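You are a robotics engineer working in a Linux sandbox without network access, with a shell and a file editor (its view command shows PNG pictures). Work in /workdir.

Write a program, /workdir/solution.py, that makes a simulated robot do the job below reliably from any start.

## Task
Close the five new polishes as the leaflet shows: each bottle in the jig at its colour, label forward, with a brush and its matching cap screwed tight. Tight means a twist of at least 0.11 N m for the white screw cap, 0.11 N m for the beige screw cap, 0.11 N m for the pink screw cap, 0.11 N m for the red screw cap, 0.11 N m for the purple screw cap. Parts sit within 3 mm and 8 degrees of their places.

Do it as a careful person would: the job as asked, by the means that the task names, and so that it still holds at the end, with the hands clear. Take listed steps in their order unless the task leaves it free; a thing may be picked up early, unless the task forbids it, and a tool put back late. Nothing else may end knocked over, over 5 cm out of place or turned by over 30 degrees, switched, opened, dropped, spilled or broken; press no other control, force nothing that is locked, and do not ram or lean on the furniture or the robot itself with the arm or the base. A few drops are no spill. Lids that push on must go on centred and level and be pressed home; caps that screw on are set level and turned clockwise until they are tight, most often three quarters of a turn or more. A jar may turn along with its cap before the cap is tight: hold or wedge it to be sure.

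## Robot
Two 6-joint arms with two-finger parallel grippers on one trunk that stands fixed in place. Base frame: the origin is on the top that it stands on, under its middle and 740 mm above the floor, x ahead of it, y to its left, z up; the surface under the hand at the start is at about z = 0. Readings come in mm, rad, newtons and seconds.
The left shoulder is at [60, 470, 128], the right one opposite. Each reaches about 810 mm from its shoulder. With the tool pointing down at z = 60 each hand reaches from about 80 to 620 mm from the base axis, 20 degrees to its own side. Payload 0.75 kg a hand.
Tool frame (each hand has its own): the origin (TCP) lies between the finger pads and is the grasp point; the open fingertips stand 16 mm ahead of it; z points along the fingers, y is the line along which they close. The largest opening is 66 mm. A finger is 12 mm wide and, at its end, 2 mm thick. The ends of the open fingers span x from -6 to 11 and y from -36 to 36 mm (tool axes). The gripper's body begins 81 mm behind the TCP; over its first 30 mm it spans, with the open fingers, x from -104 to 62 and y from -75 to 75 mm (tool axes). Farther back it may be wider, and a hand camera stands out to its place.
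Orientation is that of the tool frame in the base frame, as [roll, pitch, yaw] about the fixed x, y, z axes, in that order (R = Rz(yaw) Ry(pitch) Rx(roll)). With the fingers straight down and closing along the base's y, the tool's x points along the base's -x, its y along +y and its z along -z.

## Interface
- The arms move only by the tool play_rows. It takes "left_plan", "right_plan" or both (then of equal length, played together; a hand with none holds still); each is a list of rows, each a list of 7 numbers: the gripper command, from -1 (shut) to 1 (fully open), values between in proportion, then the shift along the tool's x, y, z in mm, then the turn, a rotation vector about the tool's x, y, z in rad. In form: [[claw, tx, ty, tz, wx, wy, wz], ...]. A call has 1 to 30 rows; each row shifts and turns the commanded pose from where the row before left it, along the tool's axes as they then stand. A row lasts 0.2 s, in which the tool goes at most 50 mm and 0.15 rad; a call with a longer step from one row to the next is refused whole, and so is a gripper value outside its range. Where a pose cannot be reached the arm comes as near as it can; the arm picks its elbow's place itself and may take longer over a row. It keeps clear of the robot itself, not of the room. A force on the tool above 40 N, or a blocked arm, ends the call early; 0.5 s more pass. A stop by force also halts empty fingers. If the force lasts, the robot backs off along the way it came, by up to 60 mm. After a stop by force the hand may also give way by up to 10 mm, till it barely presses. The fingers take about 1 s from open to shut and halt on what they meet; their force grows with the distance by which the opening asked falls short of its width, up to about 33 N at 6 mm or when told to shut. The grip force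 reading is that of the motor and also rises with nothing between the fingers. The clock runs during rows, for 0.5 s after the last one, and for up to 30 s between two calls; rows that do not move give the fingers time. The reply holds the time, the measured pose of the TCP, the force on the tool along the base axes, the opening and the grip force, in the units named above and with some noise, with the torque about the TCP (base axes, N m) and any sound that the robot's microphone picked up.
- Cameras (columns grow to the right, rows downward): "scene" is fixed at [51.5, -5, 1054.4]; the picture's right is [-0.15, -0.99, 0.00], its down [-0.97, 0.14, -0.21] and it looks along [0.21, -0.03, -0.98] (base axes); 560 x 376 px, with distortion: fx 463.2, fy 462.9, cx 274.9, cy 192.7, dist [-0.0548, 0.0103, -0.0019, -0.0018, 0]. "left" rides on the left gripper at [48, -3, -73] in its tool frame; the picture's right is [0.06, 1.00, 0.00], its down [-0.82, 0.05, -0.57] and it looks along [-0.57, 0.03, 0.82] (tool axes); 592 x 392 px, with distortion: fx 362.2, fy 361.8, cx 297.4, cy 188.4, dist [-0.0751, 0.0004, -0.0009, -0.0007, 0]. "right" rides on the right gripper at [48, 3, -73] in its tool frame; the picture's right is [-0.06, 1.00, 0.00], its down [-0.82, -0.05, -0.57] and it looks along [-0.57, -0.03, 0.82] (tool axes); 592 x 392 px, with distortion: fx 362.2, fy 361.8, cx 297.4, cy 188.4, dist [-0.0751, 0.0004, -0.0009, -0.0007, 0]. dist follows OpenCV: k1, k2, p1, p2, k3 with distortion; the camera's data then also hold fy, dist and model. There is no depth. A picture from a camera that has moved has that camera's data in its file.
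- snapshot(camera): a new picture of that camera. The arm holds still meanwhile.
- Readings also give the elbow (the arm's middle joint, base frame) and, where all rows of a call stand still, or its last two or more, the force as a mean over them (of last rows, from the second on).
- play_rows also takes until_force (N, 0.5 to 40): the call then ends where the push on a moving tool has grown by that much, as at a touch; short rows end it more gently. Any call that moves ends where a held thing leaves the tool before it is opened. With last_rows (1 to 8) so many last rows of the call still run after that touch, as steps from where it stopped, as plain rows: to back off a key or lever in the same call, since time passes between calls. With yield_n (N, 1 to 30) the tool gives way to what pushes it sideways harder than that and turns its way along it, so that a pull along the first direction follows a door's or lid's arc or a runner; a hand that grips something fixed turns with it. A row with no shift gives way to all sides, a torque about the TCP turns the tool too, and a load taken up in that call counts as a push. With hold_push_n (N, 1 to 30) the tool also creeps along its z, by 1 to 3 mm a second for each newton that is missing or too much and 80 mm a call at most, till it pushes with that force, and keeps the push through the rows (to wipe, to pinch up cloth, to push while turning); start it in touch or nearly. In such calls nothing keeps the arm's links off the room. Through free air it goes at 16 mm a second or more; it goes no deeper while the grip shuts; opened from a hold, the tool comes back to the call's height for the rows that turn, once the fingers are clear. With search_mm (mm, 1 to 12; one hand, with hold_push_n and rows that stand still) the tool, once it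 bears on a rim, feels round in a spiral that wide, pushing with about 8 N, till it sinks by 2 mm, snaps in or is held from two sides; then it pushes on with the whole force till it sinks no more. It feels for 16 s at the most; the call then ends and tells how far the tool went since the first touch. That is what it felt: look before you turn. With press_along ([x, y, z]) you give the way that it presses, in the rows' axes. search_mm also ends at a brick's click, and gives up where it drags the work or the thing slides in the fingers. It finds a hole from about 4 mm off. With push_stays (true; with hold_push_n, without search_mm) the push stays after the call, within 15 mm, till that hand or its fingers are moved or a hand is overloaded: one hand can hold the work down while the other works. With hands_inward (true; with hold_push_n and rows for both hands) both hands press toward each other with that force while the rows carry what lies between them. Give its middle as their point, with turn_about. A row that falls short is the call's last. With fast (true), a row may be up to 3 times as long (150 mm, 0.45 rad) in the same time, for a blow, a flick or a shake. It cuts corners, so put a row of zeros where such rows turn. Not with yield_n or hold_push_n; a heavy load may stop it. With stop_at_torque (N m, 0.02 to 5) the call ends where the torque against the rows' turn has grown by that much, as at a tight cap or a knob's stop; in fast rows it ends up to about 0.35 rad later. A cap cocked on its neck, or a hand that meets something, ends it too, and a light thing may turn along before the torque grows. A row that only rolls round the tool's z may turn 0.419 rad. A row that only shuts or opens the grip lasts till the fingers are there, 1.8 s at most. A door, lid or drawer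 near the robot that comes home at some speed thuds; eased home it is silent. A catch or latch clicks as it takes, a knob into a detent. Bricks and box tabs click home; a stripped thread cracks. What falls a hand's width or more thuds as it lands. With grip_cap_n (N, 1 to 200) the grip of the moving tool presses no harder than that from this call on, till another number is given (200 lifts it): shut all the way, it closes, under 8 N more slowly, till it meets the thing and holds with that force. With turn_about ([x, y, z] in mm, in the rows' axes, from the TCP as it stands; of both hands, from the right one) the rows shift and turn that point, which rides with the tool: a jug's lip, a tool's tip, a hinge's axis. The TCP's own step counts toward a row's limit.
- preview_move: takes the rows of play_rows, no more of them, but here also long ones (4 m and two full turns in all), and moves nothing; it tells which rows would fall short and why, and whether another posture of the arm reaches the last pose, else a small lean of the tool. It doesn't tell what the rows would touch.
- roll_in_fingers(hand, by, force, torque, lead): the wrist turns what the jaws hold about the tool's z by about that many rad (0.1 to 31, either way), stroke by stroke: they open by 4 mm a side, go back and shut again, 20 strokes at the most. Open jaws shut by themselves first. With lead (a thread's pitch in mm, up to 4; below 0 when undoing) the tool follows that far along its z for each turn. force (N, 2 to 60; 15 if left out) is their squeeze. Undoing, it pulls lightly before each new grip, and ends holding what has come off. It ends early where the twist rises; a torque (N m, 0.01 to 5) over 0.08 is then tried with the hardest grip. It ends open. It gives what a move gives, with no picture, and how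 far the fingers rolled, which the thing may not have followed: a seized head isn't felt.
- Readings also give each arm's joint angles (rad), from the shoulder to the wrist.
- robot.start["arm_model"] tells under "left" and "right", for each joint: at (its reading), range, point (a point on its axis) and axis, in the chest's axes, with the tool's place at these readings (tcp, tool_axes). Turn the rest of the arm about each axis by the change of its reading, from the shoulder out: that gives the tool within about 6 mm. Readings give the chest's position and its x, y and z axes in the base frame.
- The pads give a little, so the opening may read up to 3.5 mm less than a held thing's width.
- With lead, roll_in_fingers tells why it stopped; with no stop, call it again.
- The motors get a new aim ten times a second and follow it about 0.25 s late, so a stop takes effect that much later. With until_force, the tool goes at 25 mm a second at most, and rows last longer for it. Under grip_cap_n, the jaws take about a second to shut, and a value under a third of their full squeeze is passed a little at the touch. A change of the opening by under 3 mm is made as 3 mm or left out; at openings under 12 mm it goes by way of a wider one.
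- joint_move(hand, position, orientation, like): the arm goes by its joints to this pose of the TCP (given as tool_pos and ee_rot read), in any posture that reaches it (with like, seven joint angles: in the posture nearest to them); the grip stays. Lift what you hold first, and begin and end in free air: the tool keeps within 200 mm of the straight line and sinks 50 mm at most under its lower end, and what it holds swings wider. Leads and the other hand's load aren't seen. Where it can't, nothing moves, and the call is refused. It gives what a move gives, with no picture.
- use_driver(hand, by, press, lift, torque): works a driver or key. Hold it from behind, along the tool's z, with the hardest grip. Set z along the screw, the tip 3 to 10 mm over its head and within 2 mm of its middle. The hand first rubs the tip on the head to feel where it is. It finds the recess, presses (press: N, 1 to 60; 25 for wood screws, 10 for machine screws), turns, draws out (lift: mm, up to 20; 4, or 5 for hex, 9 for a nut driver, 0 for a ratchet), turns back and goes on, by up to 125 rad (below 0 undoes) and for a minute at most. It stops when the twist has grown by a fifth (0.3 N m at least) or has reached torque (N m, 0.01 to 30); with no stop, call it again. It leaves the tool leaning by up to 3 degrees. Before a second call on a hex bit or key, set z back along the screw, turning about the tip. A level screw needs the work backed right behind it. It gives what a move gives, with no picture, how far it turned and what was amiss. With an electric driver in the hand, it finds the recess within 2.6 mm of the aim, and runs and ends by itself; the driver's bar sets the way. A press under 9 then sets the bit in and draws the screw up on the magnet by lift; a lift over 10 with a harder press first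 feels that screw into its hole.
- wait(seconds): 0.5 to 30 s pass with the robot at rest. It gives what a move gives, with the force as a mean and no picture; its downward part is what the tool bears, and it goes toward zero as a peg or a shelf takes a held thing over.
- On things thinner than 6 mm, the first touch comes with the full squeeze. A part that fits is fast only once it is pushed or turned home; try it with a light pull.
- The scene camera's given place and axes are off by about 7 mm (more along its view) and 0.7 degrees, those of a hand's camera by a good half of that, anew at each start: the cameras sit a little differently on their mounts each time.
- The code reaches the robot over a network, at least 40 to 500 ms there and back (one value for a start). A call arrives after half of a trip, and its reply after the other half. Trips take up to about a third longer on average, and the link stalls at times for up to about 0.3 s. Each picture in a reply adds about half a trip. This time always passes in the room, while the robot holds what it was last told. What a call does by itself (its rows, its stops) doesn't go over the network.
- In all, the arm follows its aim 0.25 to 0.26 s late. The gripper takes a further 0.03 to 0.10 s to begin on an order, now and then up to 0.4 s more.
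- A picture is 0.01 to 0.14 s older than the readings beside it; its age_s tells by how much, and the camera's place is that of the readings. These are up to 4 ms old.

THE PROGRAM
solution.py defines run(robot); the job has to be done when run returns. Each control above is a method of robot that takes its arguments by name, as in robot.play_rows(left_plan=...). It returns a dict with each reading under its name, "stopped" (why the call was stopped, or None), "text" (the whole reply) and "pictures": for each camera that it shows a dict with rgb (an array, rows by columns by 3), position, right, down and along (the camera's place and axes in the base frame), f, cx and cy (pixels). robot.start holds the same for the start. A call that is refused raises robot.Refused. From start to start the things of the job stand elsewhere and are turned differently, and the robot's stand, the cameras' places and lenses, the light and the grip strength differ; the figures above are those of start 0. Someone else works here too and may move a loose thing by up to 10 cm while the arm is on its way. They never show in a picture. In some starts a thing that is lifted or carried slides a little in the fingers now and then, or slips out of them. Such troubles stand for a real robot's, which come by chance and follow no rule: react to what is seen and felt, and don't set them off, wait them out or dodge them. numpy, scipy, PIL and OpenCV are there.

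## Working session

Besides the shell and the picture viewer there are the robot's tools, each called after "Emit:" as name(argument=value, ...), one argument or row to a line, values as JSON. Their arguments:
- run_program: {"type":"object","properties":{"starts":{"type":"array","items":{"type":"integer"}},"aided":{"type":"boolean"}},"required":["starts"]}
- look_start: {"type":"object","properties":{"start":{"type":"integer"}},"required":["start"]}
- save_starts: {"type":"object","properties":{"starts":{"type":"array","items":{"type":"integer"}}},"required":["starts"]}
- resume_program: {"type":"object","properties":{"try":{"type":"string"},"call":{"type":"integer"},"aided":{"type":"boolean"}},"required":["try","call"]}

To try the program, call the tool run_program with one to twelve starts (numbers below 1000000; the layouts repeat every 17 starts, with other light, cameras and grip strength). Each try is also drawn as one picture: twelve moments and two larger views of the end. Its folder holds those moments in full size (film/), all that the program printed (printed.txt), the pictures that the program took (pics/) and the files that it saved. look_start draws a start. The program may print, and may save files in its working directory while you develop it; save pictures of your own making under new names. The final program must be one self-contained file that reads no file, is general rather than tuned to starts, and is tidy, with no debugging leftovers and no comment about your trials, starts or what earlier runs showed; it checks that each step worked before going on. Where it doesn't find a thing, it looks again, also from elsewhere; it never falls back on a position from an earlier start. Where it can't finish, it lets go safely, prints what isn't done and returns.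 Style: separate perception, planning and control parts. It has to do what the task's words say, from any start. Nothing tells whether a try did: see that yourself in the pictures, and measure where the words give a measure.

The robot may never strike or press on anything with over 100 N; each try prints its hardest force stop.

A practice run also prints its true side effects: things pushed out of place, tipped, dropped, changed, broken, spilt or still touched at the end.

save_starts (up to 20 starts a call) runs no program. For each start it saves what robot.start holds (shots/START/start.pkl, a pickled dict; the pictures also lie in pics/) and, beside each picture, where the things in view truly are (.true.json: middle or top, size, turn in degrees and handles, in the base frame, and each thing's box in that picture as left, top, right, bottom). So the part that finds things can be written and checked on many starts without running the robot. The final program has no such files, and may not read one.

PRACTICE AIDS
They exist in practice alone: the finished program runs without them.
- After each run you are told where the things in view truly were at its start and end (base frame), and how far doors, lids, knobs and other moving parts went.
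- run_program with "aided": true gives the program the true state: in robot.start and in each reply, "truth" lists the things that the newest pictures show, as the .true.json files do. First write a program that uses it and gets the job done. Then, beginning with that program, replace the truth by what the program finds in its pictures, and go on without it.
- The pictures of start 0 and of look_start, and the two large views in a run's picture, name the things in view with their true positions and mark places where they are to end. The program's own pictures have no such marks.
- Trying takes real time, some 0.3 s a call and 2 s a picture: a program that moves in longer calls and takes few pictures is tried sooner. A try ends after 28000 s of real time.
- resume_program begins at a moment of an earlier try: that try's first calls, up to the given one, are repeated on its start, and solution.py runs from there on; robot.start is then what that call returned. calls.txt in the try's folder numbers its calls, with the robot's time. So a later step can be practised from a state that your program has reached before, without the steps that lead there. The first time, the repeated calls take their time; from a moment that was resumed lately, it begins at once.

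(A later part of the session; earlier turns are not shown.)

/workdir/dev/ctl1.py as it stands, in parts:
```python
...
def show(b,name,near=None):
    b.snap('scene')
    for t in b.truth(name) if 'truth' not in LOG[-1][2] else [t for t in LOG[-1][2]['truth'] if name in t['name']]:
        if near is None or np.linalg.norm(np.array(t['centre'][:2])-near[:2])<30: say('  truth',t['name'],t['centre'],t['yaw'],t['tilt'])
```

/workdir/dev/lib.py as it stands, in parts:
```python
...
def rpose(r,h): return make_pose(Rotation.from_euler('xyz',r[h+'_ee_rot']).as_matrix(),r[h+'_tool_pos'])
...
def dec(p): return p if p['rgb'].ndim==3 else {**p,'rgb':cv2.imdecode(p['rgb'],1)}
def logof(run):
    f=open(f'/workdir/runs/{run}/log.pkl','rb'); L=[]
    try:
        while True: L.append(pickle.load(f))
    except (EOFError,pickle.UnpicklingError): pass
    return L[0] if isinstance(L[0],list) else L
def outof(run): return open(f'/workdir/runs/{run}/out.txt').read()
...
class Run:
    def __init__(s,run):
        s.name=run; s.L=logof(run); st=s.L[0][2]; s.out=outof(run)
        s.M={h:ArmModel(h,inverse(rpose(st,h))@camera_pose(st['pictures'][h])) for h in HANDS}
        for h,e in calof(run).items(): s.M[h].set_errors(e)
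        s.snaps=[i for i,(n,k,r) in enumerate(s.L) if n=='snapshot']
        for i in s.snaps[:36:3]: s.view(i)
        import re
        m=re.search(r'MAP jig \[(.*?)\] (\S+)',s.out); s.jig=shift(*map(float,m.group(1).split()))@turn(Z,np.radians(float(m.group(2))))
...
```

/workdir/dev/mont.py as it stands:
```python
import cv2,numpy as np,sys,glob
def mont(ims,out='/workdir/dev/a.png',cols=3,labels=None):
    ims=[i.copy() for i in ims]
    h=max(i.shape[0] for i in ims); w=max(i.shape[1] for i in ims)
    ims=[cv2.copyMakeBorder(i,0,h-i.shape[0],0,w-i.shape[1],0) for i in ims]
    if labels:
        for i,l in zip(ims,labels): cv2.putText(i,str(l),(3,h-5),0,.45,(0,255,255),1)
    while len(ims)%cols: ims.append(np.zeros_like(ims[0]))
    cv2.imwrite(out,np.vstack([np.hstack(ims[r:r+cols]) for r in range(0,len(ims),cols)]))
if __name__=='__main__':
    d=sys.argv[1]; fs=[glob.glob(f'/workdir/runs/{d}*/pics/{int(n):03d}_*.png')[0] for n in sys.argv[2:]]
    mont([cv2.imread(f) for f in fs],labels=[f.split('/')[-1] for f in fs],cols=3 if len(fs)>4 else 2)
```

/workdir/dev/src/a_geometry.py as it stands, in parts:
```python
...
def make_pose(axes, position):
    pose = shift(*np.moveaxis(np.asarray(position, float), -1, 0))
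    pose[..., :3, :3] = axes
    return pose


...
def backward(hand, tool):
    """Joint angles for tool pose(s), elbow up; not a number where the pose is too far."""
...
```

```bash
cd /workdir/runs; cat > /workdir/dev/show.sh <<'E'
# show.sh run from to
awk -v a=$2 -v b=$3 '{n=substr($1,2)+0} n>=a&&n<=b' /workdir/runs/$1/out.txt | sed 's/\[[-0-9., e]\{60,\}.*$//' | cut -c1-${4:-170}
E
sh ../dev/show.sh 018_start1 715 803 | grep -v follow
```

```text
[715]    centre 1.3/0.0 0.9/-1.2
[716]   gripped pink cap 20.8 [-0.43 -1.57 -2.48 -0.26 -0.16  0.06]
[716]   LOST pink cap [ 169.06 -100.4    11.05]
[718]      alt 0.78 0.81 [-2.65  5.37  9.89]
[718]   HOLD pink cap [-0.87  0.12 -0.03 -0.    0.1   0.  ] 1.06 
[720]      alt 0.84 0.84 [-0.08  0.17  0.07]
[720]   HOLD pink cap [-0.08  0.01  0.17  0.    0.07 -0.01] 1.11 
[720]   AIM [-0.09 -0.01 -0.02] 0.79 0.08
[720]   over 28.5 [-1.63  2.71 44.05]
[724]    descend 28.5 0.5/36.1(-0.2,-0N) 1.1/31.0(+2.5,-0N) 1.1/29.4(+0.9,-0N) 1.8/25.8(-1.7,-0N) [ 0.2  0.  -0.2]
[725]    centre 1.8/-0.0 1.6/0.2
[726]      alt 0.86 0.86 [-0.11  0.19  0.05]
[726]   HOLD pink cap [-0.11 -0.01  0.19  0.    0.05 -0.01] 1.12 
[726]   AIM [ 0.06 -0.12 -0.05] 0.55 0.49
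[726]   over 20.5 [ 0.9  -1.19 25.96]
[728]    descend 20.5 1.5/22.9(-0.4,-0N) 2.6/19.2(-1.3,-0N) [-0.7 -0.4 -0.7]
[729]    centre 2.6/0.0 0.3/-0.3
[730]      alt 0.85 0.83 [-1.81  5.5   9.87]
[730]   HOLD pink cap [-0.08 -0.01  0.1   0.   -0.02 -0.  ] 1.11 
[730]   AIM [ 1.16 -1.03  0.37] 0.49 0.58
[730]   over 20.5 [-1.39  1.15 18.95]
[730]    descend 20.5 [-0.8 -0.1 -0.4]
[731]    centre 1.8/0.0 0.3/1.8
[736]    descend 0.0 0.8/14.6(-0.9,-0N) 0.7/11.5(+1.8,-0N) 1.0/5.7(-0.0,-0N) 1.7/5.2(+5.2,5N) 1.8/5.0(+10.2,6N) [-0.9  0.3 -0.4]
[738] SETBACK the pink cap does not go in
[741]      alt 0.84 0.84 [-0.08  0.18  0.07]
[741]   HOLD pink cap [-0.08  0.01  0.18  0.    0.07 -0.  ] 1.1 
[741]   AIM [0. 0. 0.] 0.0 0.0
[741]   over 28.5 [-0.09 -0.07 47.57]
[744]    descend 28.5 0.3/42.2(+1.0,-1N) 1.2/36.9(+1.6,2N) 0.5/27.1(-1.4,-0N) [ 0.5 -0.1  0.2]
[745]      alt 0.84 0.84 [-0.11  0.2   0.07]
[745]   HOLD pink cap [-0.11 -0.01  0.2   0.    0.07 -0.  ] 1.1 
[745]   AIM [ 0.34  0.8  -0.08] 0.51 0.46
[745]   over 20.5 [ 0.15 -1.11 27.06]
[747]    descend 20.5 0.4/26.6(+2.8,-1N) 0.6/19.2(-1.5,-0N) [-0.6  0.  -0.5]
[748]      alt 0.85 0.85 [-0.03  0.01 -0.07]
[748]   HOLD pink cap [-0.03 -0.01  0.01  0.   -0.07 -0.  ] 1.1 
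[748]   AIM [1.49 0.25 0.31] 0.48 0.57
[748]   over 20.5 [-0.99  1.12 19.3 ]
[748]    descend 20.5 [-0.6  0.1 -0.5]
[749]    centre 1.5/0.0 0.7/-2.6
[754]    descend 0.0 1.2/11.1(-0.0,-0N) 1.2/6.0(+0.5,-1N) 0.0/5.5(+2.5,-1N) 2.1/5.5(+8.0,3N) 2.5/5.3(+13.3,10N) [-0.4  0.5 -0.5]
[756] SETBACK the pink cap does not go in
[759]      alt 0.84 0.84 [-0.09  0.17  0.08]
[759]   HOLD pink cap [-0.09  0.01  0.17  0.    0.08 -0.  ] 1.1 
[759]   AIM [ 0. -0.  0.] 0.0 0.02
[759]   over 28.5 [-0.24  2.35 46.56]
[762]    descend 28.5 1.3/38.7(-1.8,1N) 2.7/32.5(-1.2,1N) 0.6/29.4(+0.9,2N) [ 0.1 -0.   0. ]
[763]      alt 0.84 0.84 [-0.11  0.2   0.07]
[763]   HOLD pink cap [-0.11 -0.01  0.2   0.    0.07 -0.  ] 1.1 
[763]   AIM [ 0.05  1.43 -0.2 ] 0.54 0.36
[763]   over 20.5 [ 0.2  -2.04 29.35]
[765]    descend 20.5 1.7/25.5(+0.5,1N) 1.2/18.3(-2.2,1N) [-0.3  0.2 -0.3]
[767]    centre 1.2/0.0 2.2/-1.6 0.8/-0.5
[768]      alt 0.85 0.85 [-0.08  0.05 -0.07]
[768]   HOLD pink cap [-0.08 -0.01  0.05  0.   -0.07 -0.01] 1.11 
[768]   AIM [1.28 0.06 0.31] 0.46 0.59
[768]   over 20.5 [-1.1   2.23 17.86]
[768]    descend 20.5 [-0.1  0.4 -0.3]
[771]    centre 2.5/0.0 1.8/0.1 1.1/0.1 0.9/0.2
[776]    descend 0.0 1.4/16.0(+2.5,2N) 2.7/14.4(+6.2,4N) 2.3/6.6(+3.3,2N) 1.7/5.4(+2.0,4N) 1.6/4.9(+7.0,10N) [-0.1  0.7 -0.4]
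[778] SETBACK the pink cap does not go in
[781]      alt 0.82 0.84 [-0.31  0.58  0.13]
[781]   HOLD pink cap [-0.08  0.01  0.17  0.    0.08 -0.  ] 1.08 
[781]   AIM [0. 0. 0.] 0.0 0.0
[781]   over 28.5 [ 0.5   0.7  46.31]
[784]    descend 28.5 0.2/40.5(+3.1,2N) 2.1/33.7(-0.8,2N) 1.6/28.7(+0.2,2N) [-0.1 -0.  -0.2]
[785]    centre 1.6/-0.0 0.9/-3.2
[786]      alt 0.85 0.85 [-0.1   0.16  0.06]
[786]   HOLD pink cap [-0.1  -0.02  0.16  0.    0.06 -0.  ] 1.11 
[786]   AIM [ 0.41  1.24 -0.09] 0.47 0.54
[786]   over 20.5 [-1.17 -1.74 25.58]
[788]    descend 20.5 0.7/22.0(-1.1,1N) 0.6/20.7(+0.7,2N) [-0.2  0.2 -0.2]
[789]      alt 0.85 0.85 [-0.03  0.06  0.02]
[789]   HOLD pink cap [-0.03 -0.02  0.06  0.    0.02 -0.01] 1.11 
[789]   AIM [1.65 0.24 0.38] 0.47 0.56
[789]   over 20.5 [-1.81  1.48 20.7 ]
[789]    descend 20.5 [-0.2  0.2 -0.2]
[793]    centre 2.3/0.0 1.6/-1.2 2.0/-2.9 1.4/-1.8 0.5/1.3
[799]    descend 0.0 1.2/20.2(+3.7,0N) 1.1/13.2(+1.8,1N) 0.5/8.5(-0.3,1N) 1.0/5.7(+1.4,-0N) 1.1/5.7(+5.7,3N) 1.2/5.2(+10.9,8N) [-0.8  0.7 -1.1]
[801] SETBACK the pink cap does not go in
[802] SKIP
[802] GIVE UP too many setbacks
[803] cpu 97.670458605 MB 333
```

```bash
cd /workdir/dev; cat > t50.py <<'E'
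from lib import *
import re
for s in (1,2,3,6,7):
    run=f'018_start{s}'; L=logof(run); out=outof(run)
    for m in re.finditer(r'\[(\d+)\] (?:SETBACK the (\w+) (\w+) does not go in)',out):
        i=int(m.group(1)); col,kind=m.group(2),m.group(3)
        res=[]
        for j in range(i-9,i):
            tr=L[j][2].get('truth',[])
            a=[t for t in tr if col in t['name'] and (('screw' in t['name']) if kind=='cap' else 'bottle' in t['name'])]
            if a and L[j][0]=='play_rows': res.append((a[0]['centre'],a[0].get('tilt')))
        b=[t['centre'] for j in range(i-30,i) for t in L[j][2].get('truth',[]) if col in t['name'] and 'bottle' in t['name']]
        mv=re.findall(r'MOVE (.*)',out[:m.start()])[-1]
        print(s,i,mv[:50],'| bottle',b[-1:],'held',res[-4:])
E
python t50.py
```

```text
1 511 white cap 0 right -45.0 45.0 44.0 True 2.5 [ 188.1 | bottle [[307.0, 109.0, 36.0]] held [([308.0, 109.0, 77.0], 0), ([309.0, 110.0, 76.0], 4), ([310.0, 110.0, 76.0], 5), ([310.0, 110.0, 78.0], 5)]
1 738 pink cap 2 right -45.0 45.0 44.0 True 2.5 [ 168.99 | bottle [[307.0, 0.0, 36.0]] held [([308.0, 0.0, 77.0], 1), ([308.0, 0.0, 77.0], 1), ([308.0, 0.0, 76.0], 1), ([308.0, 1.0, 76.0], 1)]
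1 756 pink cap 2 right -45.0 45.0 44.0 True 2.5 [ 168.99 | bottle [[307.0, 1.0, 36.0]] held [([308.0, 0.0, 77.0], 1), ([308.0, 2.0, 77.0], 1), ([308.0, 2.0, 77.0], 1), ([308.0, 3.0, 77.0], 1)]
1 778 pink cap 2 right -45.0 45.0 44.0 True 2.5 [ 168.99 | bottle [[307.0, 1.0, 36.0]] held [([308.0, 2.0, 78.0], 1), ([308.0, 2.0, 77.0], 1), ([308.0, 1.0, 76.0], 1), ([307.0, 1.0, 79.0], 1)]
1 801 pink cap 2 right -45.0 45.0 44.0 True 2.5 [ 168.99 | bottle [[307.0, 1.0, 36.0]] held [([309.0, 1.0, 77.0], 1), ([309.0, 1.0, 77.0], 1), ([308.0, 1.0, 77.0], 1), ([308.0, 1.0, 77.0], 1)]
2 509 white cap 0 right -45.0 45.0 43.0 True 2.5 [ 185.4 | bottle [[257.0, 159.0, 36.0]] held [([259.0, 159.0, 80.0], 1), ([258.0, 159.0, 76.0], 1), ([258.0, 160.0, 76.0], 1), ([258.0, 161.0, 77.0], 1)]
2 530 white cap 0 right -45.0 45.0 43.0 True 2.5 [ 185.4 | bottle [[257.0, 159.0, 36.0]] held [([258.0, 159.0, 76.0], 2), ([258.0, 161.0, 77.0], 1), ([258.0, 161.0, 76.0], 4), ([258.0, 161.0, 77.0], 4)]
2 550 white cap 0 right -45.0 45.0 43.0 True 2.5 [ 185.4 | bottle [[257.0, 159.0, 36.0]] held [([258.0, 161.0, 76.0], 5), ([259.0, 161.0, 76.0], 5), ([259.0, 162.0, 76.0], 5), ([258.0, 161.0, 76.0], 5)]
2 647 beige cap 1 right -50.0 50.0 39.0 True 2.5 [ 116.6 | bottle [[257.0, 105.0, 36.0]] held [([257.0, 106.0, 77.0], 1), ([257.0, 106.0, 77.0], 1), ([256.0, 108.0, 77.0], 3), ([256.0, 108.0, 77.0], 3)]
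2 665 beige cap 1 right -50.0 50.0 39.0 True 2.5 [ 116.6 | bottle [[257.0, 105.0, 36.0]] held [([257.0, 107.0, 78.0], 3), ([256.0, 107.0, 76.0], 3), ([256.0, 108.0, 76.0], 6), ([256.0, 109.0, 76.0], 6)]
2 752 pink cap 2 right -45.0 45.0 44.0 True 2.3 [ 184.7  | bottle [[256.0, 51.0, 36.0]] held [([257.0, 52.0, 81.0], 1), ([257.0, 53.0, 77.0], 1), ([257.0, 53.0, 77.0], 1), ([257.0, 53.0, 77.0], 1)]
2 768 pink cap 2 right -45.0 45.0 44.0 True 2.3 [ 184.7  | bottle [[256.0, 51.0, 36.0]] held [([257.0, 51.0, 81.0], 1), ([257.0, 52.0, 76.0], 1), ([257.0, 54.0, 77.0], 1), ([257.0, 54.0, 77.0], 1)]
3 569 beige cap 1 left 65.0 65.0 24.0 True 2.1 [ 233.64  | bottle [[256.0, 103.0, 36.0]] held [([257.0, 102.0, 79.0], 0), ([257.0, 102.0, 77.0], 0), ([258.0, 102.0, 76.0], 2), ([257.0, 102.0, 76.0], 2)]
3 664 pink cap 2 right -45.0 45.0 39.0 True 2.5 [ 206.89 | bottle [[257.0, 51.0, 36.0]] held [([257.0, 51.0, 76.0], 1), ([257.0, 51.0, 76.0], 1), ([258.0, 51.0, 76.0], 1), ([257.0, 51.0, 76.0], 1)]
6 113 purple bottle 4 left -0.0 0.0 0.0 True 3.0 [264.69 | bottle [[309.0, -11.0, 50.0]] held [([306.0, -7.0, 52.0], 0), ([308.0, -9.0, 50.0], 1), ([309.0, -11.0, 50.0], 2), ([309.0, -11.0, 50.0], 2)]
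6 282 white bottle 0 left -0.0 0.0 0.0 True 3.0 [264.14  | bottle [[307.0, 208.0, 48.0]] held [([306.0, 208.0, 52.0], 1), ([307.0, 207.0, 49.0], 0), ([307.0, 207.0, 48.0], 1), ([307.0, 208.0, 48.0], 1)]
6 297 white bottle 0 left -0.0 0.0 0.0 True 3.0 [264.14  | bottle [[307.0, 207.0, 48.0]] held [([306.0, 208.0, 52.0], 1), ([307.0, 207.0, 48.0], 1), ([307.0, 207.0, 48.0], 0), ([307.0, 207.0, 48.0], 0)]
6 943 purple cap 4 right -45.0 45.0 46.0 True 2.5 [ 265. | bottle [[306.0, -7.0, 36.0]] held [([305.0, -7.0, 80.0], 0), ([305.0, -6.0, 77.0], 0), ([305.0, -5.0, 77.0], 1), ([305.0, -5.0, 77.0], 1)]
7 182 pink bottle 2 left -0.0 0.0 0.0 True 3.0 [247.64 4 | bottle [[258.0, 96.0, 49.0]] held [([256.0, 100.0, 52.0], 0), ([257.0, 97.0, 49.0], 1), ([258.0, 96.0, 49.0], 1), ([258.0, 96.0, 49.0], 1)]
7 695 pink cap 2 left -45.0 45.0 44.0 True 2.5 [130.58 1 | bottle [[257.0, 99.0, 36.0]] held [([259.0, 99.0, 84.0], 1), ([258.0, 100.0, 78.0], 1), ([258.0, 98.0, 77.0], 1), ([258.0, 98.0, 76.0], 1)]
```

```bash
cd /workdir/dev; cat > t51.py <<'E'
from lib import *
import sys
# t51 run calls... : montage of snapshots
L=logof(sys.argv[1]); ims=[]
for i in map(int,sys.argv[2:]):
    while L[i][0]!='snapshot': i+=1
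    p=list(L[i][2]['pictures'].values())[0]
    im=dec(p)['rgb'][...,::-1].copy(); cv2.putText(im,str(i),(5,20),0,0.7,(0,255,0),2); ims.append(im)
while len(ims)%3: ims.append(0*ims[0])
cv2.imwrite('a.png',np.vstack([np.hstack(ims[j:j+3]) for j in range(0,len(ims),3)]))
E
python t51.py 018_start1 720 726 730 741 748 789
```

```text
(no output)
```

View /workdir/dev/a.png

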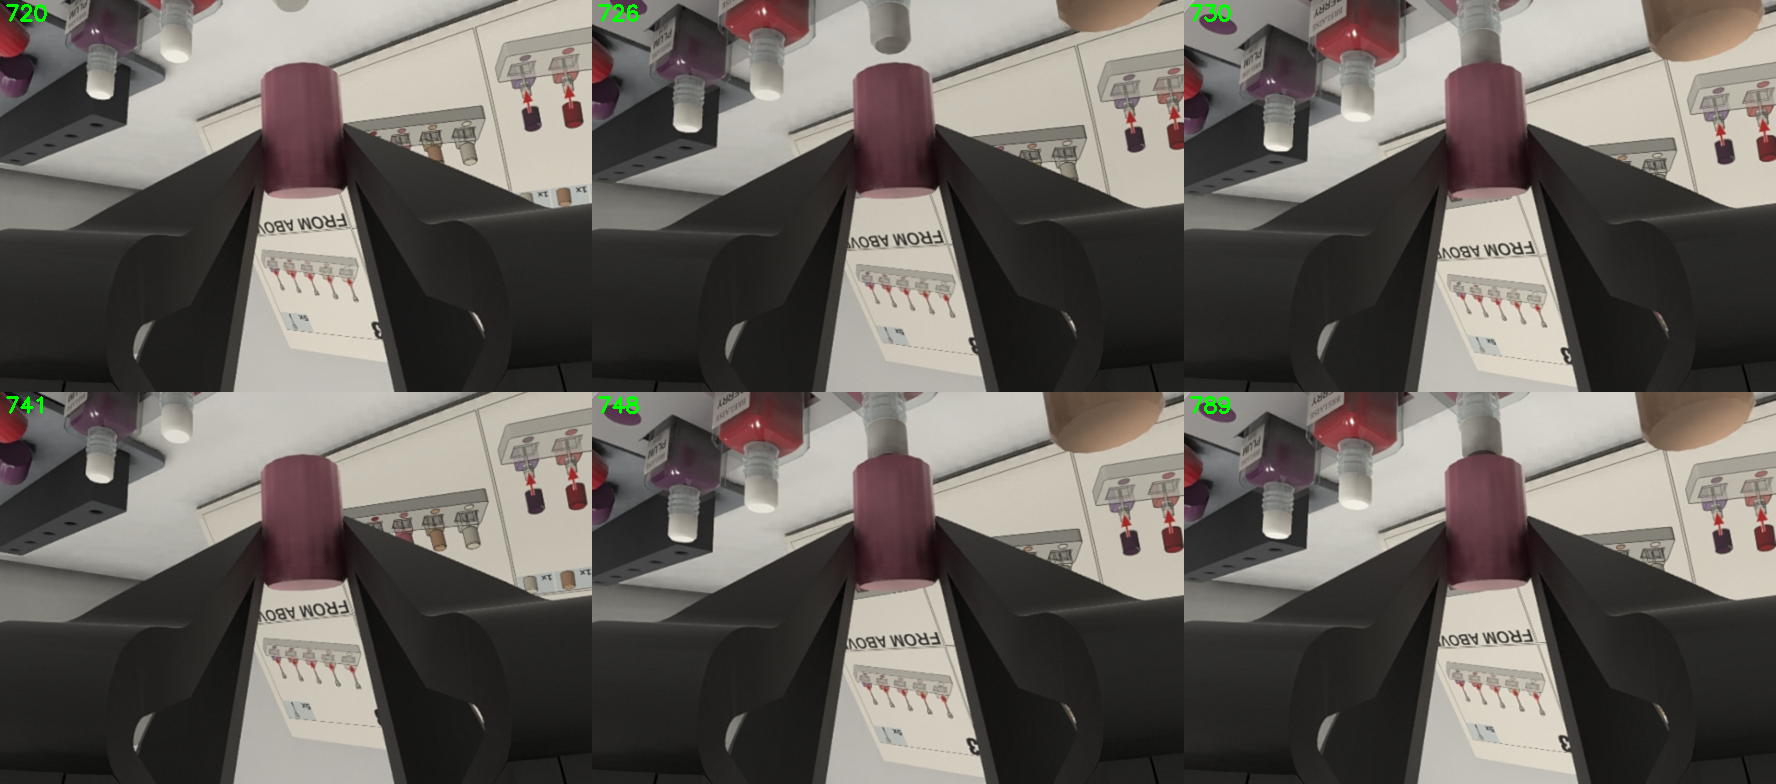

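```bash
cd /workdir/runs; S="sh ../dev/show.sh"; $S 018_start6 100 113 | grep -v "follow\|alt"; $S 018_start6 272 297 | grep -v "follow\|alt"; $S 018_start7 172 182 | grep -v "follow\|alt"; echo; $S 018_start2 76 114 | grep -v alt; echo;  $S 018_start4 160 190 | grep -v "alt\|desc"; echo; $S 018_start9 725 740; grep "MOVE white cap" 018_start9/out.txt | head -1
```

```text
[100]    descend 26.0 1.6/30.9(-2.6,-2N) 2.8/27.9(+1.9,-1N) 0.2/24.1(-1.8,-0N) [ 0.3  0.2 -0.1]
[101]   HOLD purple bottle [-0.09  0.    0.15  0.14 -0.19 -0.04] 0.69 
[101]   AIM [0.11 0.   0.1 ] 0.67 0.27
[101]   over 18.0 [ 0.02  0.03 24.04]
[104]    descend 18.0 1.2/22.0(+0.9,-2N) 1.5/22.1(+4.1,-0N) 2.4/16.9(+2.9,0N) [ 1.   0.6 -0.4]
[105]    centre 2.4/0.0 0.7/0.2
[106]   HOLD purple bottle [ 0.36  0.03 -0.17  0.12  0.47 -0.04] 0.67 
[106]   AIM [0.09 0.15 0.13] 0.63 0.23
[106]   over 18.0 [-1.32 -0.46 17.4 ]
[106]    descend 18.0 [ 0.7 -0.5  0. ]
[109]    centre 1.4/0.0 1.3/-0.1 1.3/-0.1 0.7/0.2
[111]    descend 0.0 2.8/15.9(+4.2,1N) 5.0/15.0(+8.6,8N) [2.1 1.1 0. ]
[113] SETBACK the purple bottle does not go in
[272]    descend 26.0 0.5/37.9(-0.7,-0N) 3.0/32.7(+0.7,-1N) 0.4/26.2(+0.2,-1N) [0.4 0.4 0.1]
[273]   HOLD white bottle [ 0.02  0.04  0.05  0.12 -0.02 -0.02] 0.7 
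[273]   AIM [ 0.06 -0.12  0.18] 0.7 0.22
[273]   over 18.0 [ 0.47 -0.26 26.3 ]
[275]    descend 18.0 0.5/23.9(+1.8,-0N) 0.7/17.5(-3.5,-0N) [0.2 0.1 0.2]
[277]    centre 0.7/0.0 1.3/-0.5 0.4/-0.3
[278]   HOLD white bottle [ 0.13  0.01 -0.18  0.1  -0.09 -0.02] 0.64 
[278]   AIM [ 0.4  -0.17  0.2 ] 0.71 0.19
[278]   over 18.0 [-0.21  0.32 17.42]
[280]    descend 0.0 1.4/14.4(+2.8,1N) 0.8/13.7(+4.1,10N) [-0.2 -0.   0.4]
[282] SETBACK the white bottle does not go in
[285]   HOLD white bottle [-0.08 -0.    0.16  0.08  0.03 -0.04] 0.71 
[285]   AIM [ 0.14 -0.15  0.19] 0.69 0.27
[285]   over 26.0 [ 0.34 -0.69 47.59]
[288]    descend 26.0 0.4/39.8(-0.6,2N) 0.1/33.4(+0.5,2N) 1.0/26.3(+0.3,2N) [ 0.1  0.1 -0. ]
[289]   HOLD white bottle [-0.06  0.05  0.1   0.05  0.03 -0.  ] 0.73 
[289]   AIM [ 0.13 -0.23  0.27] 0.7 0.21
[289]   over 18.0 [ 0.78 -0.55 26.35]
[291]    descend 18.0 0.7/22.4(+0.3,2N) 1.7/17.3(-0.7,2N) [-0.4 -0.4  0. ]
[292]    centre 1.7/0.0 0.4/-0.5
[293]   HOLD white bottle [ 0.14 -0.02 -0.14  0.16 -0.07 -0.03] 0.7 
[293]   AIM [ 0.09 -0.11  0.21] 0.71 0.18
[293]   over 18.0 [-0.32  0.15 17.09]
[295]    descend 0.0 1.6/13.8(+2.4,12N) 1.5/13.7(+6.9,20N) [ 0.2  0.2 -0. ]
[297] SETBACK the white bottle does not go in
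[172]    descend 26.0 1.5/32.5(-1.8,2N) 0.7/25.3(-0.7,2N) [-0.1 -0.1 -0.2]
[173]   HOLD pink bottle [-0.02  0.   -0.02  0.02  0.03 -0.01] 0.84 
[173]   AIM [ 0.1  -0.36  0.39] 0.75 0.36
[173]   over 18.0 [ 0.87  0.   25.19]
[175]    descend 18.0 0.9/22.1(+0.5,2N) 1.4/18.0(-0.0,2N) [ 0. -0.  0.]
[177]    centre 1.4/0.0 1.4/-1.7 0.5/-1.2
[178]   HOLD pink bottle [ 0.01 -0.01 -0.04  0.03 -0.02 -0.01] 0.85 
[178]   AIM [ 0.09 -0.33  0.24] 0.77 0.37
[178]   over 18.0 [-0.17  0.4  16.84]
[180]    descend 0.0 3.6/13.9(+2.6,4N) 3.6/13.8(+4.5,10N) [ 0.3 -0.1  0.1]
[182] SETBACK the pink bottle does not go in

[76]   jig right 0.65 1.1
[76] CAL {'left': 
[76]   found white bottle [229.77 321.06  34.64] 0.8
[76]   found white cap [ 186.25 -242.25   21.02] 1.03
[76]   found beige bottle [297.85 255.27  34.96] 0.76
[76]   found beige cap [ 116.74 -100.88   11.49] 1.08
[76]   found pink bottle [235.8  364.71  34.13] 0.77
[76]   found pink cap [ 184.75 -388.08   10.49] 1.09
[76]   found red bottle [301.55 317.41  33.43] 0.78
[76]   found red cap [ 171.77 -175.09   19.34] 1.09
[76]   found purple bottle [226.52 258.98  33.77] 0.77
[76]   found purple cap [ 263.81 -226.85   19.09] 1.05
[76] MAP jig [244.19  47.44] -90.58824338101924 leaflet [408.18  72.61] rack [ 294.49 -221.28]
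[79]   follow white bottle 0 (array([-0.17, -0.14, -0.24]), array([-0.32, -0.58,  0.48,  0.  , -0.05, -0.98])) 0.67
[79]   evidence white bottle [-1.42  0.    0.    1.15] False
[79]   follow pink bottle 0 (array([ -0.26,  10.52, -12.45]), array([ 0.23,  0.26, -0.18, -0.05,  0.03, -0.39])) 0.52
[79]   follow red bottle 0 (array([ 2.81,  1.95, -0.49]), array([-0.29,  0.07,  0.11,  0.01, -0.02, -6.4 ])) 0.65
[79]   evidence red bottle [ 0.   0.   0.  -1.6] False
[79]   follow purple bottle 0 (array([ 0.11,  0.53, -0.28]), array([-0.02,  0.03,  0.01,  0.02,  0.02, -5.11])) 0.54
[79]   LOST purple bottle [226.52 258.98  33.77]
[81]   found purple bottle [226.4  259.16  32.34] 0.8
[83]   follow white bottle 1 (array([ 0.1 ,  0.16, -0.17]), array([-0.06,  0.07,  0.09, -0.04, -0.03, -0.19])) 0.67
[83]   evidence white bottle [-1.39  0.   -1.6   2.75] True
[83]   follow purple bottle 0 (array([ 2.03, -2.55,  0.  ]), array([ 0.11, -0.08, -0.12,  0.04, -0.04, -0.52])) 0.57
[83]   LOST purple bottle [226.4  259.16  32.34]
[83]   found purple bottle [234.74 243.87  26.29] 0.62
[85]   follow beige bottle 0 (array([-2.21, -7.3 , -8.59]), array([0.09, 1.46, 1.  , 0.07, 0.13, 1.97])) 0.65
[85]   evidence beige bottle [ 0.   -0.16 -1.6   0.  ] False
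[85]   follow purple bottle 0 (array([-9.74, 14.26,  7.16]), array([0.46, 0.47, 0.44, 0.01, 0.01, 7.42])) 0.71
[85]   evidence purple bottle [-1.6 -1.6  0.   0. ] False
[87]   follow beige bottle 1 (array([2.63, 7.56, 7.83]), array([ 0.23, -0.05,  0.15, -0.01, -0.01,  0.72])) 0.69
[87]   evidence beige bottle [ 0.   0.  -1.6  1.6] True
[87]   follow red bottle 1 (array([-1.2 , -0.79,  0.91]), array([ 0.29, -0.1 , -0.08,  0.03, -0.02, -4.76])) 0.72
[87]   evidence red bottle [-1.95  0.    0.    2.33] True
[87]   follow purple bottle 1 (array([0.81, 0.73, 0.74]), array([ 0.33,  0.12, -0.21, -0.01, -0.  ,  4.01])) 0.55
[87]   LOST purple bottle [225.   258.13  33.45]
[89]   found purple bottle [227.28 258.27  25.69] 0.86
[91]   follow white bottle 2 (array([-0.18,  0.26,  0.31]), array([-0.07,  0.07,  0.1 , -0.02,  0.03,  0.39])) 0.75
[91]   follow beige bottle 2 (array([-0.02,  0.04, -0.02]), array([ 0.06,  0.52,  0.44, -0.01, -0.02,  0.04])) 0.85
[91]   follow purple bottle 0 (array([-1.53,  0.66,  8.47]), array([ 0.14,  0.15,  0.21, -0.01,  0.03,  0.73])) 0.74
[91]   evidence purple bottle [-1.22 -1.6   0.    0.  ] False
[94]   follow white bottle 3 (array([ 0.1 , -0.02,  0.04]), array([ 0.09, -0.58,  0.32,  0.01, -0.03, -0.72])) 0.69
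[94]   follow beige bottle 3 (array([0.04, 0.08, 0.18]), array([ 0.26,  0.04,  0.43,  0.02, -0.02,  2.44])) 0.64
[94]   follow pink bottle 0 (array([ -2.29,   9.09, -12.78]), array([ 0.06,  0.01, -0.44, -0.02,  0.03, -0.13])) 0.52
[94]   follow red bottle 2 (array([-0.59, -0.47,  0.42]), array([ 0.16,  0.27,  0.18,  0.04, -0.  , -2.17])) 0.67
[94]   follow purple bottle 1 (array([0.36, 0.14, 0.24]), array([ 0.22,  0.01, -0.2 ,  0.01,  0.02, -4.72])) 0.54
[94]   LOST purple bottle [225.74 258.93  34.16]
[94] SETBACK the purple bottle could not be made out
[96]   found purple bottle [226.25 259.02  32.42] 0.81
[98]   follow white bottle 4 (array([-0.09,  0.03, -0.01]), array([ 0.06, -0.04, -0.02, -0.04, -0.04, -0.04])) 0.68
[98]   follow purple bottle 0 (array([ 0.93, -0.48,  1.32]), array([ 0.14, -0.11, -0.08, -0.02,  0.04,  1.17])) 0.61
[98]   evidence purple bottle [ 0.    0.   -1.6  -0.07] False
[100]   follow white bottle 5 (array([ 0.01, -0.01, -0.01]), array([-0.07, -0.8 ,  0.2 ,  0.01, -0.04, -0.85])) 0.69
[100]   follow beige bottle 4 (array([0.01, 0.06, 0.06]), array([-0.26, -0.4 ,  0.32,  0.02, -0.01,  2.65])) 0.64
[100]   follow red bottle 3 (array([-0.01, -0.03,  0.05]), array([ 0.2 ,  0.24, -0.06,  0.04, -0.02, -2.2 ])) 0.69
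[100]   follow purple bottle 1 (array([-0.76,  0.63,  0.03]), array([-0.23, -0.04,  0.1 ,  0.02,  0.03, -3.35])) 0.55
[100]   LOST purple bottle [227.18 258.54  33.74]
[102]   found purple bottle [227.29 258.25  25.55] 0.86
[104]   follow white bottle 6 (array([-0.03,  0.01,  0.02]), array([ 0.04, -0.06,  0.  ,  0.  ,  0.06,  0.21])) 0.77
[104]   follow beige bottle 5 (array([-0.04, -0.04, -0.15]), array([ 0.04,  0.31,  0.26, -0.01, -0.01, -0.  ])) 0.85
[104]   follow purple bottle 0 (array([-1.27,  0.75,  8.66]), array([0.06, 0.08, 0.14, 0.02, 0.03, 0.97])) 0.75
[104]   evidence purple bottle [-1.37 -1.6   0.    0.  ] False
[107]   follow white bottle 7 (array([ 0.15, -0.12, -0.09]), array([ 0.04, -0.62,  0.38,  0.02, -0.02, -0.66])) 0.7
[107]   follow beige bottle 6 (array([0.02, 0.04, 0.09]), array([ 0.24, -0.26,  0.33,  0.03, -0.02,  1.4 ])) 0.67
[107]   follow pink bottle 0 (array([ -1.29,  10.09, -12.49]), array([ 0.44,  0.6 , -0.04, -0.05,  0.04,  0.08])) 0.54
[107]   follow red bottle 4 (array([ 0.54,  0.53, -0.2 ]), array([ 0.07, -0.06,  0.2 ,  0.06,  0.02, -6.3 ])) 0.7
[107]   follow purple bottle 1 (array([ 0.19, -0.02,  0.08]), array([ 0.31,  0.12, -0.27,  0.02,  0.02, -5.91])) 0.56
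[107]   LOST purple bottle [226.02 259.    34.21]
[109]   found purple bottle [227.43 258.    25.14] 0.89
[111]   follow white bottle 8 (array([-0.12,  0.03,  0.07]), array([-0.16, -0.11,  0.02,  0.  ,  0.05, -0.09])) 0.74
[111]   follow beige bottle 7 (array([0.02, 0.17, 0.19]), array([ 0.02,  0.06,  0.35, -0.01,  0.  ,  0.01])) 0.84
[111]   follow purple bottle 0 (array([-1.9 ,  0.52,  8.9 ]), array([ 0.22,  0.22,  0.22, -0.01,  0.03, -1.61])) 0.73
[111]   evidence purple bottle [ 0.  -1.3 -1.6  0. ] False
[114]   follow white bottle 9 (array([ 0.05,  0.01, -0.04]), array([-0.19, -0.63,  0.49,  0.01, -0.03, -1.02])) 0.69
[114]   follow beige bottle 8 (array([ 0.01, -0.07,  0.01]), array([-0.04, -0.17,  0.32,  0.03, -0.01,  2.1 ])) 0.65
[114]   follow pink bottle 0 (array([ -2.17,   9.18, -12.61]), array([ 0.13,  0.17, -0.26, -0.  ,  0.02, -0.09])) 0.52
[114]   follow red bottle 5 (array([ 0.34,  0.38, -0.13]), array([-0.11,  0.1 ,  0.13,  0.05,  0.04, -6.09])) 0.7
[114]   follow purple bottle 1 (array([0.61, 0.59, 0.2 ]), array([ 0.2 , -0.  , -0.02, -0.03, -0.03,  0.21])) 0.53
[114]   LOST purple bottle [225.53 258.52  34.04]
[114] SETBACK the purple bottle could not be made out

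[161]   follow pink bottle 3 (array([ 0.01, -0.  , -0.01]), array([ 0.01,  0.04,  0.12,  0.04,  0.11, -0.25])) 0.92
[167]   gripped pink bottle 27.0 [-0.36  0.74 -0.44  0.03  0.03  0.27]
[167]   LOST pink bottle [272.06 364.88  34.41]
[169]   HOLD pink bottle [-0.72 -0.21  0.17  0.1  -0.3  -0.01] 0.8 
[171]   HOLD pink bottle [ 0.07 -0.06 -0.1  -0.06 -0.02 -0.01] 0.77 
[171]   AIM [-0.12  0.09  0.1 ] 0.77 0.48
[171]   over 26.0 [ 2.73 -0.36 40.69]
[174]   HOLD pink bottle [ 0.06 -0.07 -0.12 -0.02 -0.08 -0.01] 0.8 
[174]   AIM [0.2  0.16 0.07] 0.76 0.39
[174]   over 18.0 [-0.96  0.14 26.06]
[179]    centre 1.4/0.0 1.5/0.7 0.8/0.4
[180]   HOLD pink bottle [ 0.11 -0.07 -0.04 -0.02 -0.05 -0.02] 0.79 
[180]   AIM [0.08 0.04 0.15] 0.74 0.31
[180]   over 18.0 [ 0.14  1.01 15.95]
[181]    centre 1.0/0.0 0.3/0.0
[189]   SEAT pink bottle [ 0.06  0.58  0.63 -0.2   0.16 -0.59] 0.89
[189] SETBACK the beige bottle could not be made out
[190] SETBACK the beige bottle could not be made out
[190] SETBACK the beige bottle could not be made out
[190] SETBACK the beige bottle could not be made out
[190] SETBACK the beige bottle could not be made out
[190] SKIP
[190] MOVE white bottle 0 left -0.0 0.0 0.0 True 3.0 [230.29 301.67  34.45]

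[726]   SEAT beige cap [-0.11 -0.55  1.51 -0.1   0.2   0.  ] 0.77
[729]   follow white cap 0 (array([ 0.42, -0.69,  0.59]), array([ 0.14, -0.15,  0.22, -0.13, -0.11, -0.04])) 0.94
[729]   evidence white cap [ 0.  -1.6] True
[732]   follow white cap 1 (array([-0.89,  0.92, -0.78]), array([ 0.1 , -0.13,  0.57, -1.52, -1.25,  0.22])) 0.95
[732]   evidence white cap [-1.6  -0.27] False
[734]   follow white cap 2 (array([ 0.33, -0.46, -0.07]), array([-0.05,  0.22,  0.14, -0.17, -0.14, -0.09])) 0.81
[734]   evidence white cap [ 1.58 -1.6 ] True
[734] MOVE white cap 0 right -45.0 45.0 46.0 True 0.7 [ 182.53 -401.43   10.57]
[735] SETBACK the right arm was stopped: out of reach
[736] MOVE white cap 0 right -45.0 45.0 46.0 True 0.7 [ 182.53 -401.43   10.57]
[737] SETBACK the right arm was stopped: out of reach
[738] MOVE white cap 0 right -45.0 45.0 46.0 True 0.7 [ 182.53 -401.43   10.57]
[739] SETBACK the right arm was stopped: out of reach
[740] MOVE white cap 0 right -45.0 45.0 46.0 True 0.7 [ 182.53 -401.43   10.57]
[734] MOVE white cap 0 right -45.0 45.0 46.0 True 0.7 [ 182.53 -401.43   10.57]
```

```bash
cd /workdir/dev; cat > t52.py <<'E'
from lib import *
import sys
def track(run,h,L=None):
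    L=L or logof(run); C=rpose(L[0][2],h); out=[]
    for i,(n,k,r) in enumerate(L):
        if n!='play_rows': continue
        rows=k.get(h+'_plan'); 
        if rows is None: continue
        path=[backward(h,C)]
        for row in rows:
            C=C@make_pose(Rotation.from_rotvec(row[4:]).as_matrix(),row[1:4]); path.append(backward(h,C))
        P=rpose(r,h); st=bool(r['stopped']) or 'out of reach' in r['text']
        if st: C=P
        out.append(dict(i=i,aim=backward(h,C),path=np.array(path),q=backward(h,P),n=len(rows),st=st,P=P,C=C,F=r.get(h+'_mean force',r[h+'_force']),op=r[h+'_opening']))
    return out
if __name__=='__main__':
    T=track(sys.argv[1],sys.argv[2]); a,b=map(int,sys.argv[3:5]); np.set_printoptions(precision=1,floatmode='fixed',formatter={'float':lambda x:f'{x:6.1f}'})
    for p,t in zip(T,T[1:]):
        if a<=t['i']<=b: print(t['i'],t['n'],'da',1e3*(t['aim']-p['aim'])[:5],'dq',1e3*(t['q']-p['q'])[:5],'lead',1e3*(t['aim']-t['q'])[:5],'Fz',t['F'][2])
E
python t52.py 018_start6 left 96 113; echo; python t52.py 018_start7 left 169 181; echo;  python t52.py 018_start1 right 719 737
```

```text
96 14 da [-416.4  896.2 -1359.8   -7.9  491.3] dq [-413.7  885.1 -1368.2   -4.0  501.7] lead [  -1.3   -2.4    1.5   -6.2   -5.6] Fz -2.3
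98 3 da [  -1.4   17.5   -0.2   -7.9   -8.5] dq [   0.0   21.4   -5.3   -5.7   -1.4] lead [  -2.6   -6.3    6.6   -8.4  -12.7] Fz -1.57
99 3 da [  -1.2  -45.8   52.6   -2.1  -55.4] dq [   0.1  -14.5   36.0   -0.5  -51.0] lead [  -3.9  -37.5   23.2  -10.0  -17.1] Fz -0.93
100 3 da [  -1.3   -3.8   13.8   -1.7   -4.0] dq [  -1.9  -10.4   31.8    0.0  -21.4] lead [  -3.3  -31.0    5.2  -11.7    0.3] Fz -0.44
102 3 da [   0.4    0.0   15.3   -1.4  -15.0] dq [   0.5   -1.2    9.4   -3.4   -6.2] lead [  -3.4  -29.7   11.1   -9.7   -8.5] Fz -1.6
103 3 da [  -0.1    0.1   12.9    3.0  -20.1] dq [  -0.4   -0.3    0.2    0.7  -10.6] lead [  -3.1  -29.2   23.8   -7.4  -18.0] Fz -0.23
104 3 da [   0.4    0.1   14.1    1.3  -17.2] dq [   0.4    0.8   16.2    2.7  -24.1] lead [  -3.1  -29.9   21.8   -8.8  -11.1] Fz 0.01
105 3 da [   0.0    0.0    0.0   -1.4   13.4] dq [  -0.1   -1.1    1.3   -4.0    8.9] lead [  -3.0  -28.8   20.5   -6.2   -6.6] Fz -1.17
107 3 da [  -3.7   -0.0   -0.0   12.8   -0.8] dq [  -4.3   -0.2    0.4   11.9    2.3] lead [  -2.4  -28.6   20.0   -5.3   -9.7] Fz -0.67
108 3 da [   4.0    0.0   -0.0    0.8   -3.5] dq [   0.1   -0.4    0.7    0.0   -0.3] lead [   1.6  -28.3   19.3   -4.5  -12.9] Fz -0.36
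109 3 da [   1.3   -0.0   -0.0    0.8   -3.9] dq [   2.1    0.8   -2.5    0.0    1.6] lead [   0.9  -29.1   21.8   -3.7  -18.4] Fz -1.37
110 3 da [  -0.8    0.4   19.0    0.9  -26.7] dq [   0.1   -2.9   11.1    3.6  -26.3] lead [  -0.0  -25.7   29.7   -6.5  -18.8] Fz 0.82
111 3 da [  -0.9    0.5   22.4   -3.0  -27.3] dq [   0.4   -7.9   17.9   -1.5  -28.9] lead [  -1.3  -17.4   34.2   -7.9  -17.2] Fz 8.33
112 3 da [   0.8   -0.1  -18.3    2.6    0.7] dq [  -0.5   -0.1   -1.5    1.8    0.6] lead [  -0.0  -17.4   17.4   -7.1  -17.1] Fz -1.51
113 4 da [   0.2  -24.0  -26.6   -0.1   31.7] dq [  -0.0   -0.9  -17.2   -1.2   22.2] lead [   0.2  -40.6    8.0   -6.0   -7.6] Fz -3.99

169 21 da [-858.3  676.2 -812.3   -4.5  157.0] dq [-850.9  664.6 -828.2    4.2  167.9] lead [  -5.0   -0.3    7.7   -8.3    0.6] Fz 1.83
171 3 da [  -2.8    7.9   22.0   -7.4  -36.6] dq [  -1.1   12.4   18.0   -3.8  -31.9] lead [  -6.7   -4.8   11.7  -11.9   -4.2] Fz 1.83
172 3 da [  -1.7    6.3   17.3   -3.7  -29.3] dq [  -0.2    7.5   14.9   -3.8  -28.5] lead [  -8.2   -6.0   14.2  -11.9   -4.9] Fz 2.43
174 3 da [  -2.1    4.9    7.2    0.2  -11.0] dq [  -3.8    2.4    7.8   -0.3  -10.2] lead [  -6.4   -3.4   13.6  -11.4   -5.7] Fz 2.02
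175 3 da [   4.2    6.8    5.1    0.4  -11.4] dq [  -0.0    3.4    9.9   -0.4  -13.3] lead [  -2.2   -0.1    8.7  -10.6   -3.7] Fz 2.34
176 3 da [   1.9    0.2    0.0    0.8   -5.2] dq [   0.6    5.2   -1.6   -0.1    1.1] lead [  -0.9   -5.1   10.3   -9.6   -9.9] Fz 0.81
177 3 da [   1.3   -2.0  -13.3    1.1    0.9] dq [   0.3   -1.0   -0.5    3.1   -2.0] lead [   0.1   -6.2   -2.4  -11.6   -7.0] Fz -1.12
179 3 da [   1.1   19.5   -0.3   -3.4  -10.5] dq [   1.2    8.6   -2.1   -3.5  -17.5] lead [   0.0    4.7   -0.6  -11.5   -0.0] Fz 3.97
180 3 da [  -0.0   10.7   -0.0    0.8   10.5] dq [   2.2    4.7   -7.1   -4.0    8.9] lead [  -2.2   10.7    6.5   -6.7    1.5] Fz 9.61
181 3 da [   0.9  -17.4   -4.2   -3.5   -3.0] dq [  -0.1    0.1   -0.5    0.0    0.4] lead [  -1.3   -6.8    2.8  -10.2   -1.9] Fz 1.39

719 27 da [-147.0  139.5 -513.8 -331.0  -36.1] dq [-144.0  117.7 -528.0 -325.5  -27.0] lead [   3.2    9.8  -14.3    1.3    1.5] Fz -0.52
721 3 da [  -1.4  -35.3   50.2   -4.1  -28.6] dq [  -1.8   -6.6   41.8   -2.9  -26.8] lead [   3.6  -18.8   -5.9    0.1   -0.4] Fz -0.11
722 3 da [   0.5    0.1   25.7    0.9  -20.9] dq [  -1.0   -2.0   20.8   -0.1  -19.4] lead [   5.1  -16.7   -1.1    1.1   -1.9] Fz -0.01
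723 3 da [   2.9    0.1    8.3    1.1   -4.3] dq [  -0.0    0.4    5.6   -0.8   -1.7] lead [   8.0  -17.0    1.6    3.0   -4.6] Fz -0.23
724 3 da [   1.5    0.1    5.6    2.3   -5.3] dq [  -0.0    0.6   12.4   -0.6   -7.2] lead [   9.6  -17.5   -5.2    5.8   -2.7] Fz -0.34
725 3 da [   2.0   -0.8   -0.0    1.9   -4.5] dq [  -0.0   -2.0    2.5    0.4   -2.7] lead [  11.5  -16.3   -7.7    7.3   -4.5] Fz -0.52
727 3 da [   1.3    0.2   11.0    3.6  -10.1] dq [   5.3   -0.0   10.0   -0.1  -13.0] lead [   7.5  -16.1   -6.7   11.0   -1.5] Fz -0.3
728 3 da [  -5.8   -0.0    6.8    4.5   -6.4] dq [  -1.9   -0.9    7.8   12.0  -11.4] lead [   3.7  -15.2   -7.6    3.5    3.5] Fz -0.46
729 3 da [  -2.1   -0.0    4.5   -7.9    0.6] dq [  -3.3   -2.5    6.6   -2.1   -3.6] lead [   4.9  -12.7   -9.7   -2.3    7.8] Fz -0.39
731 3 da [  -2.0   -0.0    3.2   -4.3    0.9] dq [  -0.1   -3.0    4.1   -8.3    2.6] lead [   3.0   -9.8  -10.6    1.7    6.1] Fz -1.36
732 3 da [  -1.5   -0.0   15.1    6.7  -18.1] dq [  -2.2    0.8   17.3    3.4  -18.1] lead [   3.7  -10.6  -12.8    5.0    6.2] Fz -0.34
733 3 da [   0.4   44.2  -33.3    1.4   18.4] dq [   0.0   21.7  -28.2    0.1   18.5] lead [   4.1   12.0  -17.9    6.3    6.1] Fz -0.46
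734 3 da [  -0.1   10.5   -0.3    2.9   -0.7] dq [  -0.4   16.1  -10.5    2.9    3.7] lead [   4.4    6.4   -7.7    6.3    1.7] Fz -0.17
735 3 da [  -0.6   12.4   -0.4    2.7    1.0] dq [   0.9    1.3   -0.8   -0.6   -2.1] lead [   2.9   17.5   -7.3    9.6    4.8] Fz 4.95
736 3 da [  -0.1  -42.6   41.6    0.4  -36.8] dq [   2.0  -23.3   42.6   -2.0  -34.6] lead [   0.8   -1.7   -8.4   12.0    2.6] Fz 5.65
737 3 da [   4.2   -5.5   -3.3   -7.4    0.2] dq [   0.2   -0.7    1.3    0.3   -2.5] lead [   4.8   -6.5  -12.9    4.3    5.2] Fz 0.96
```

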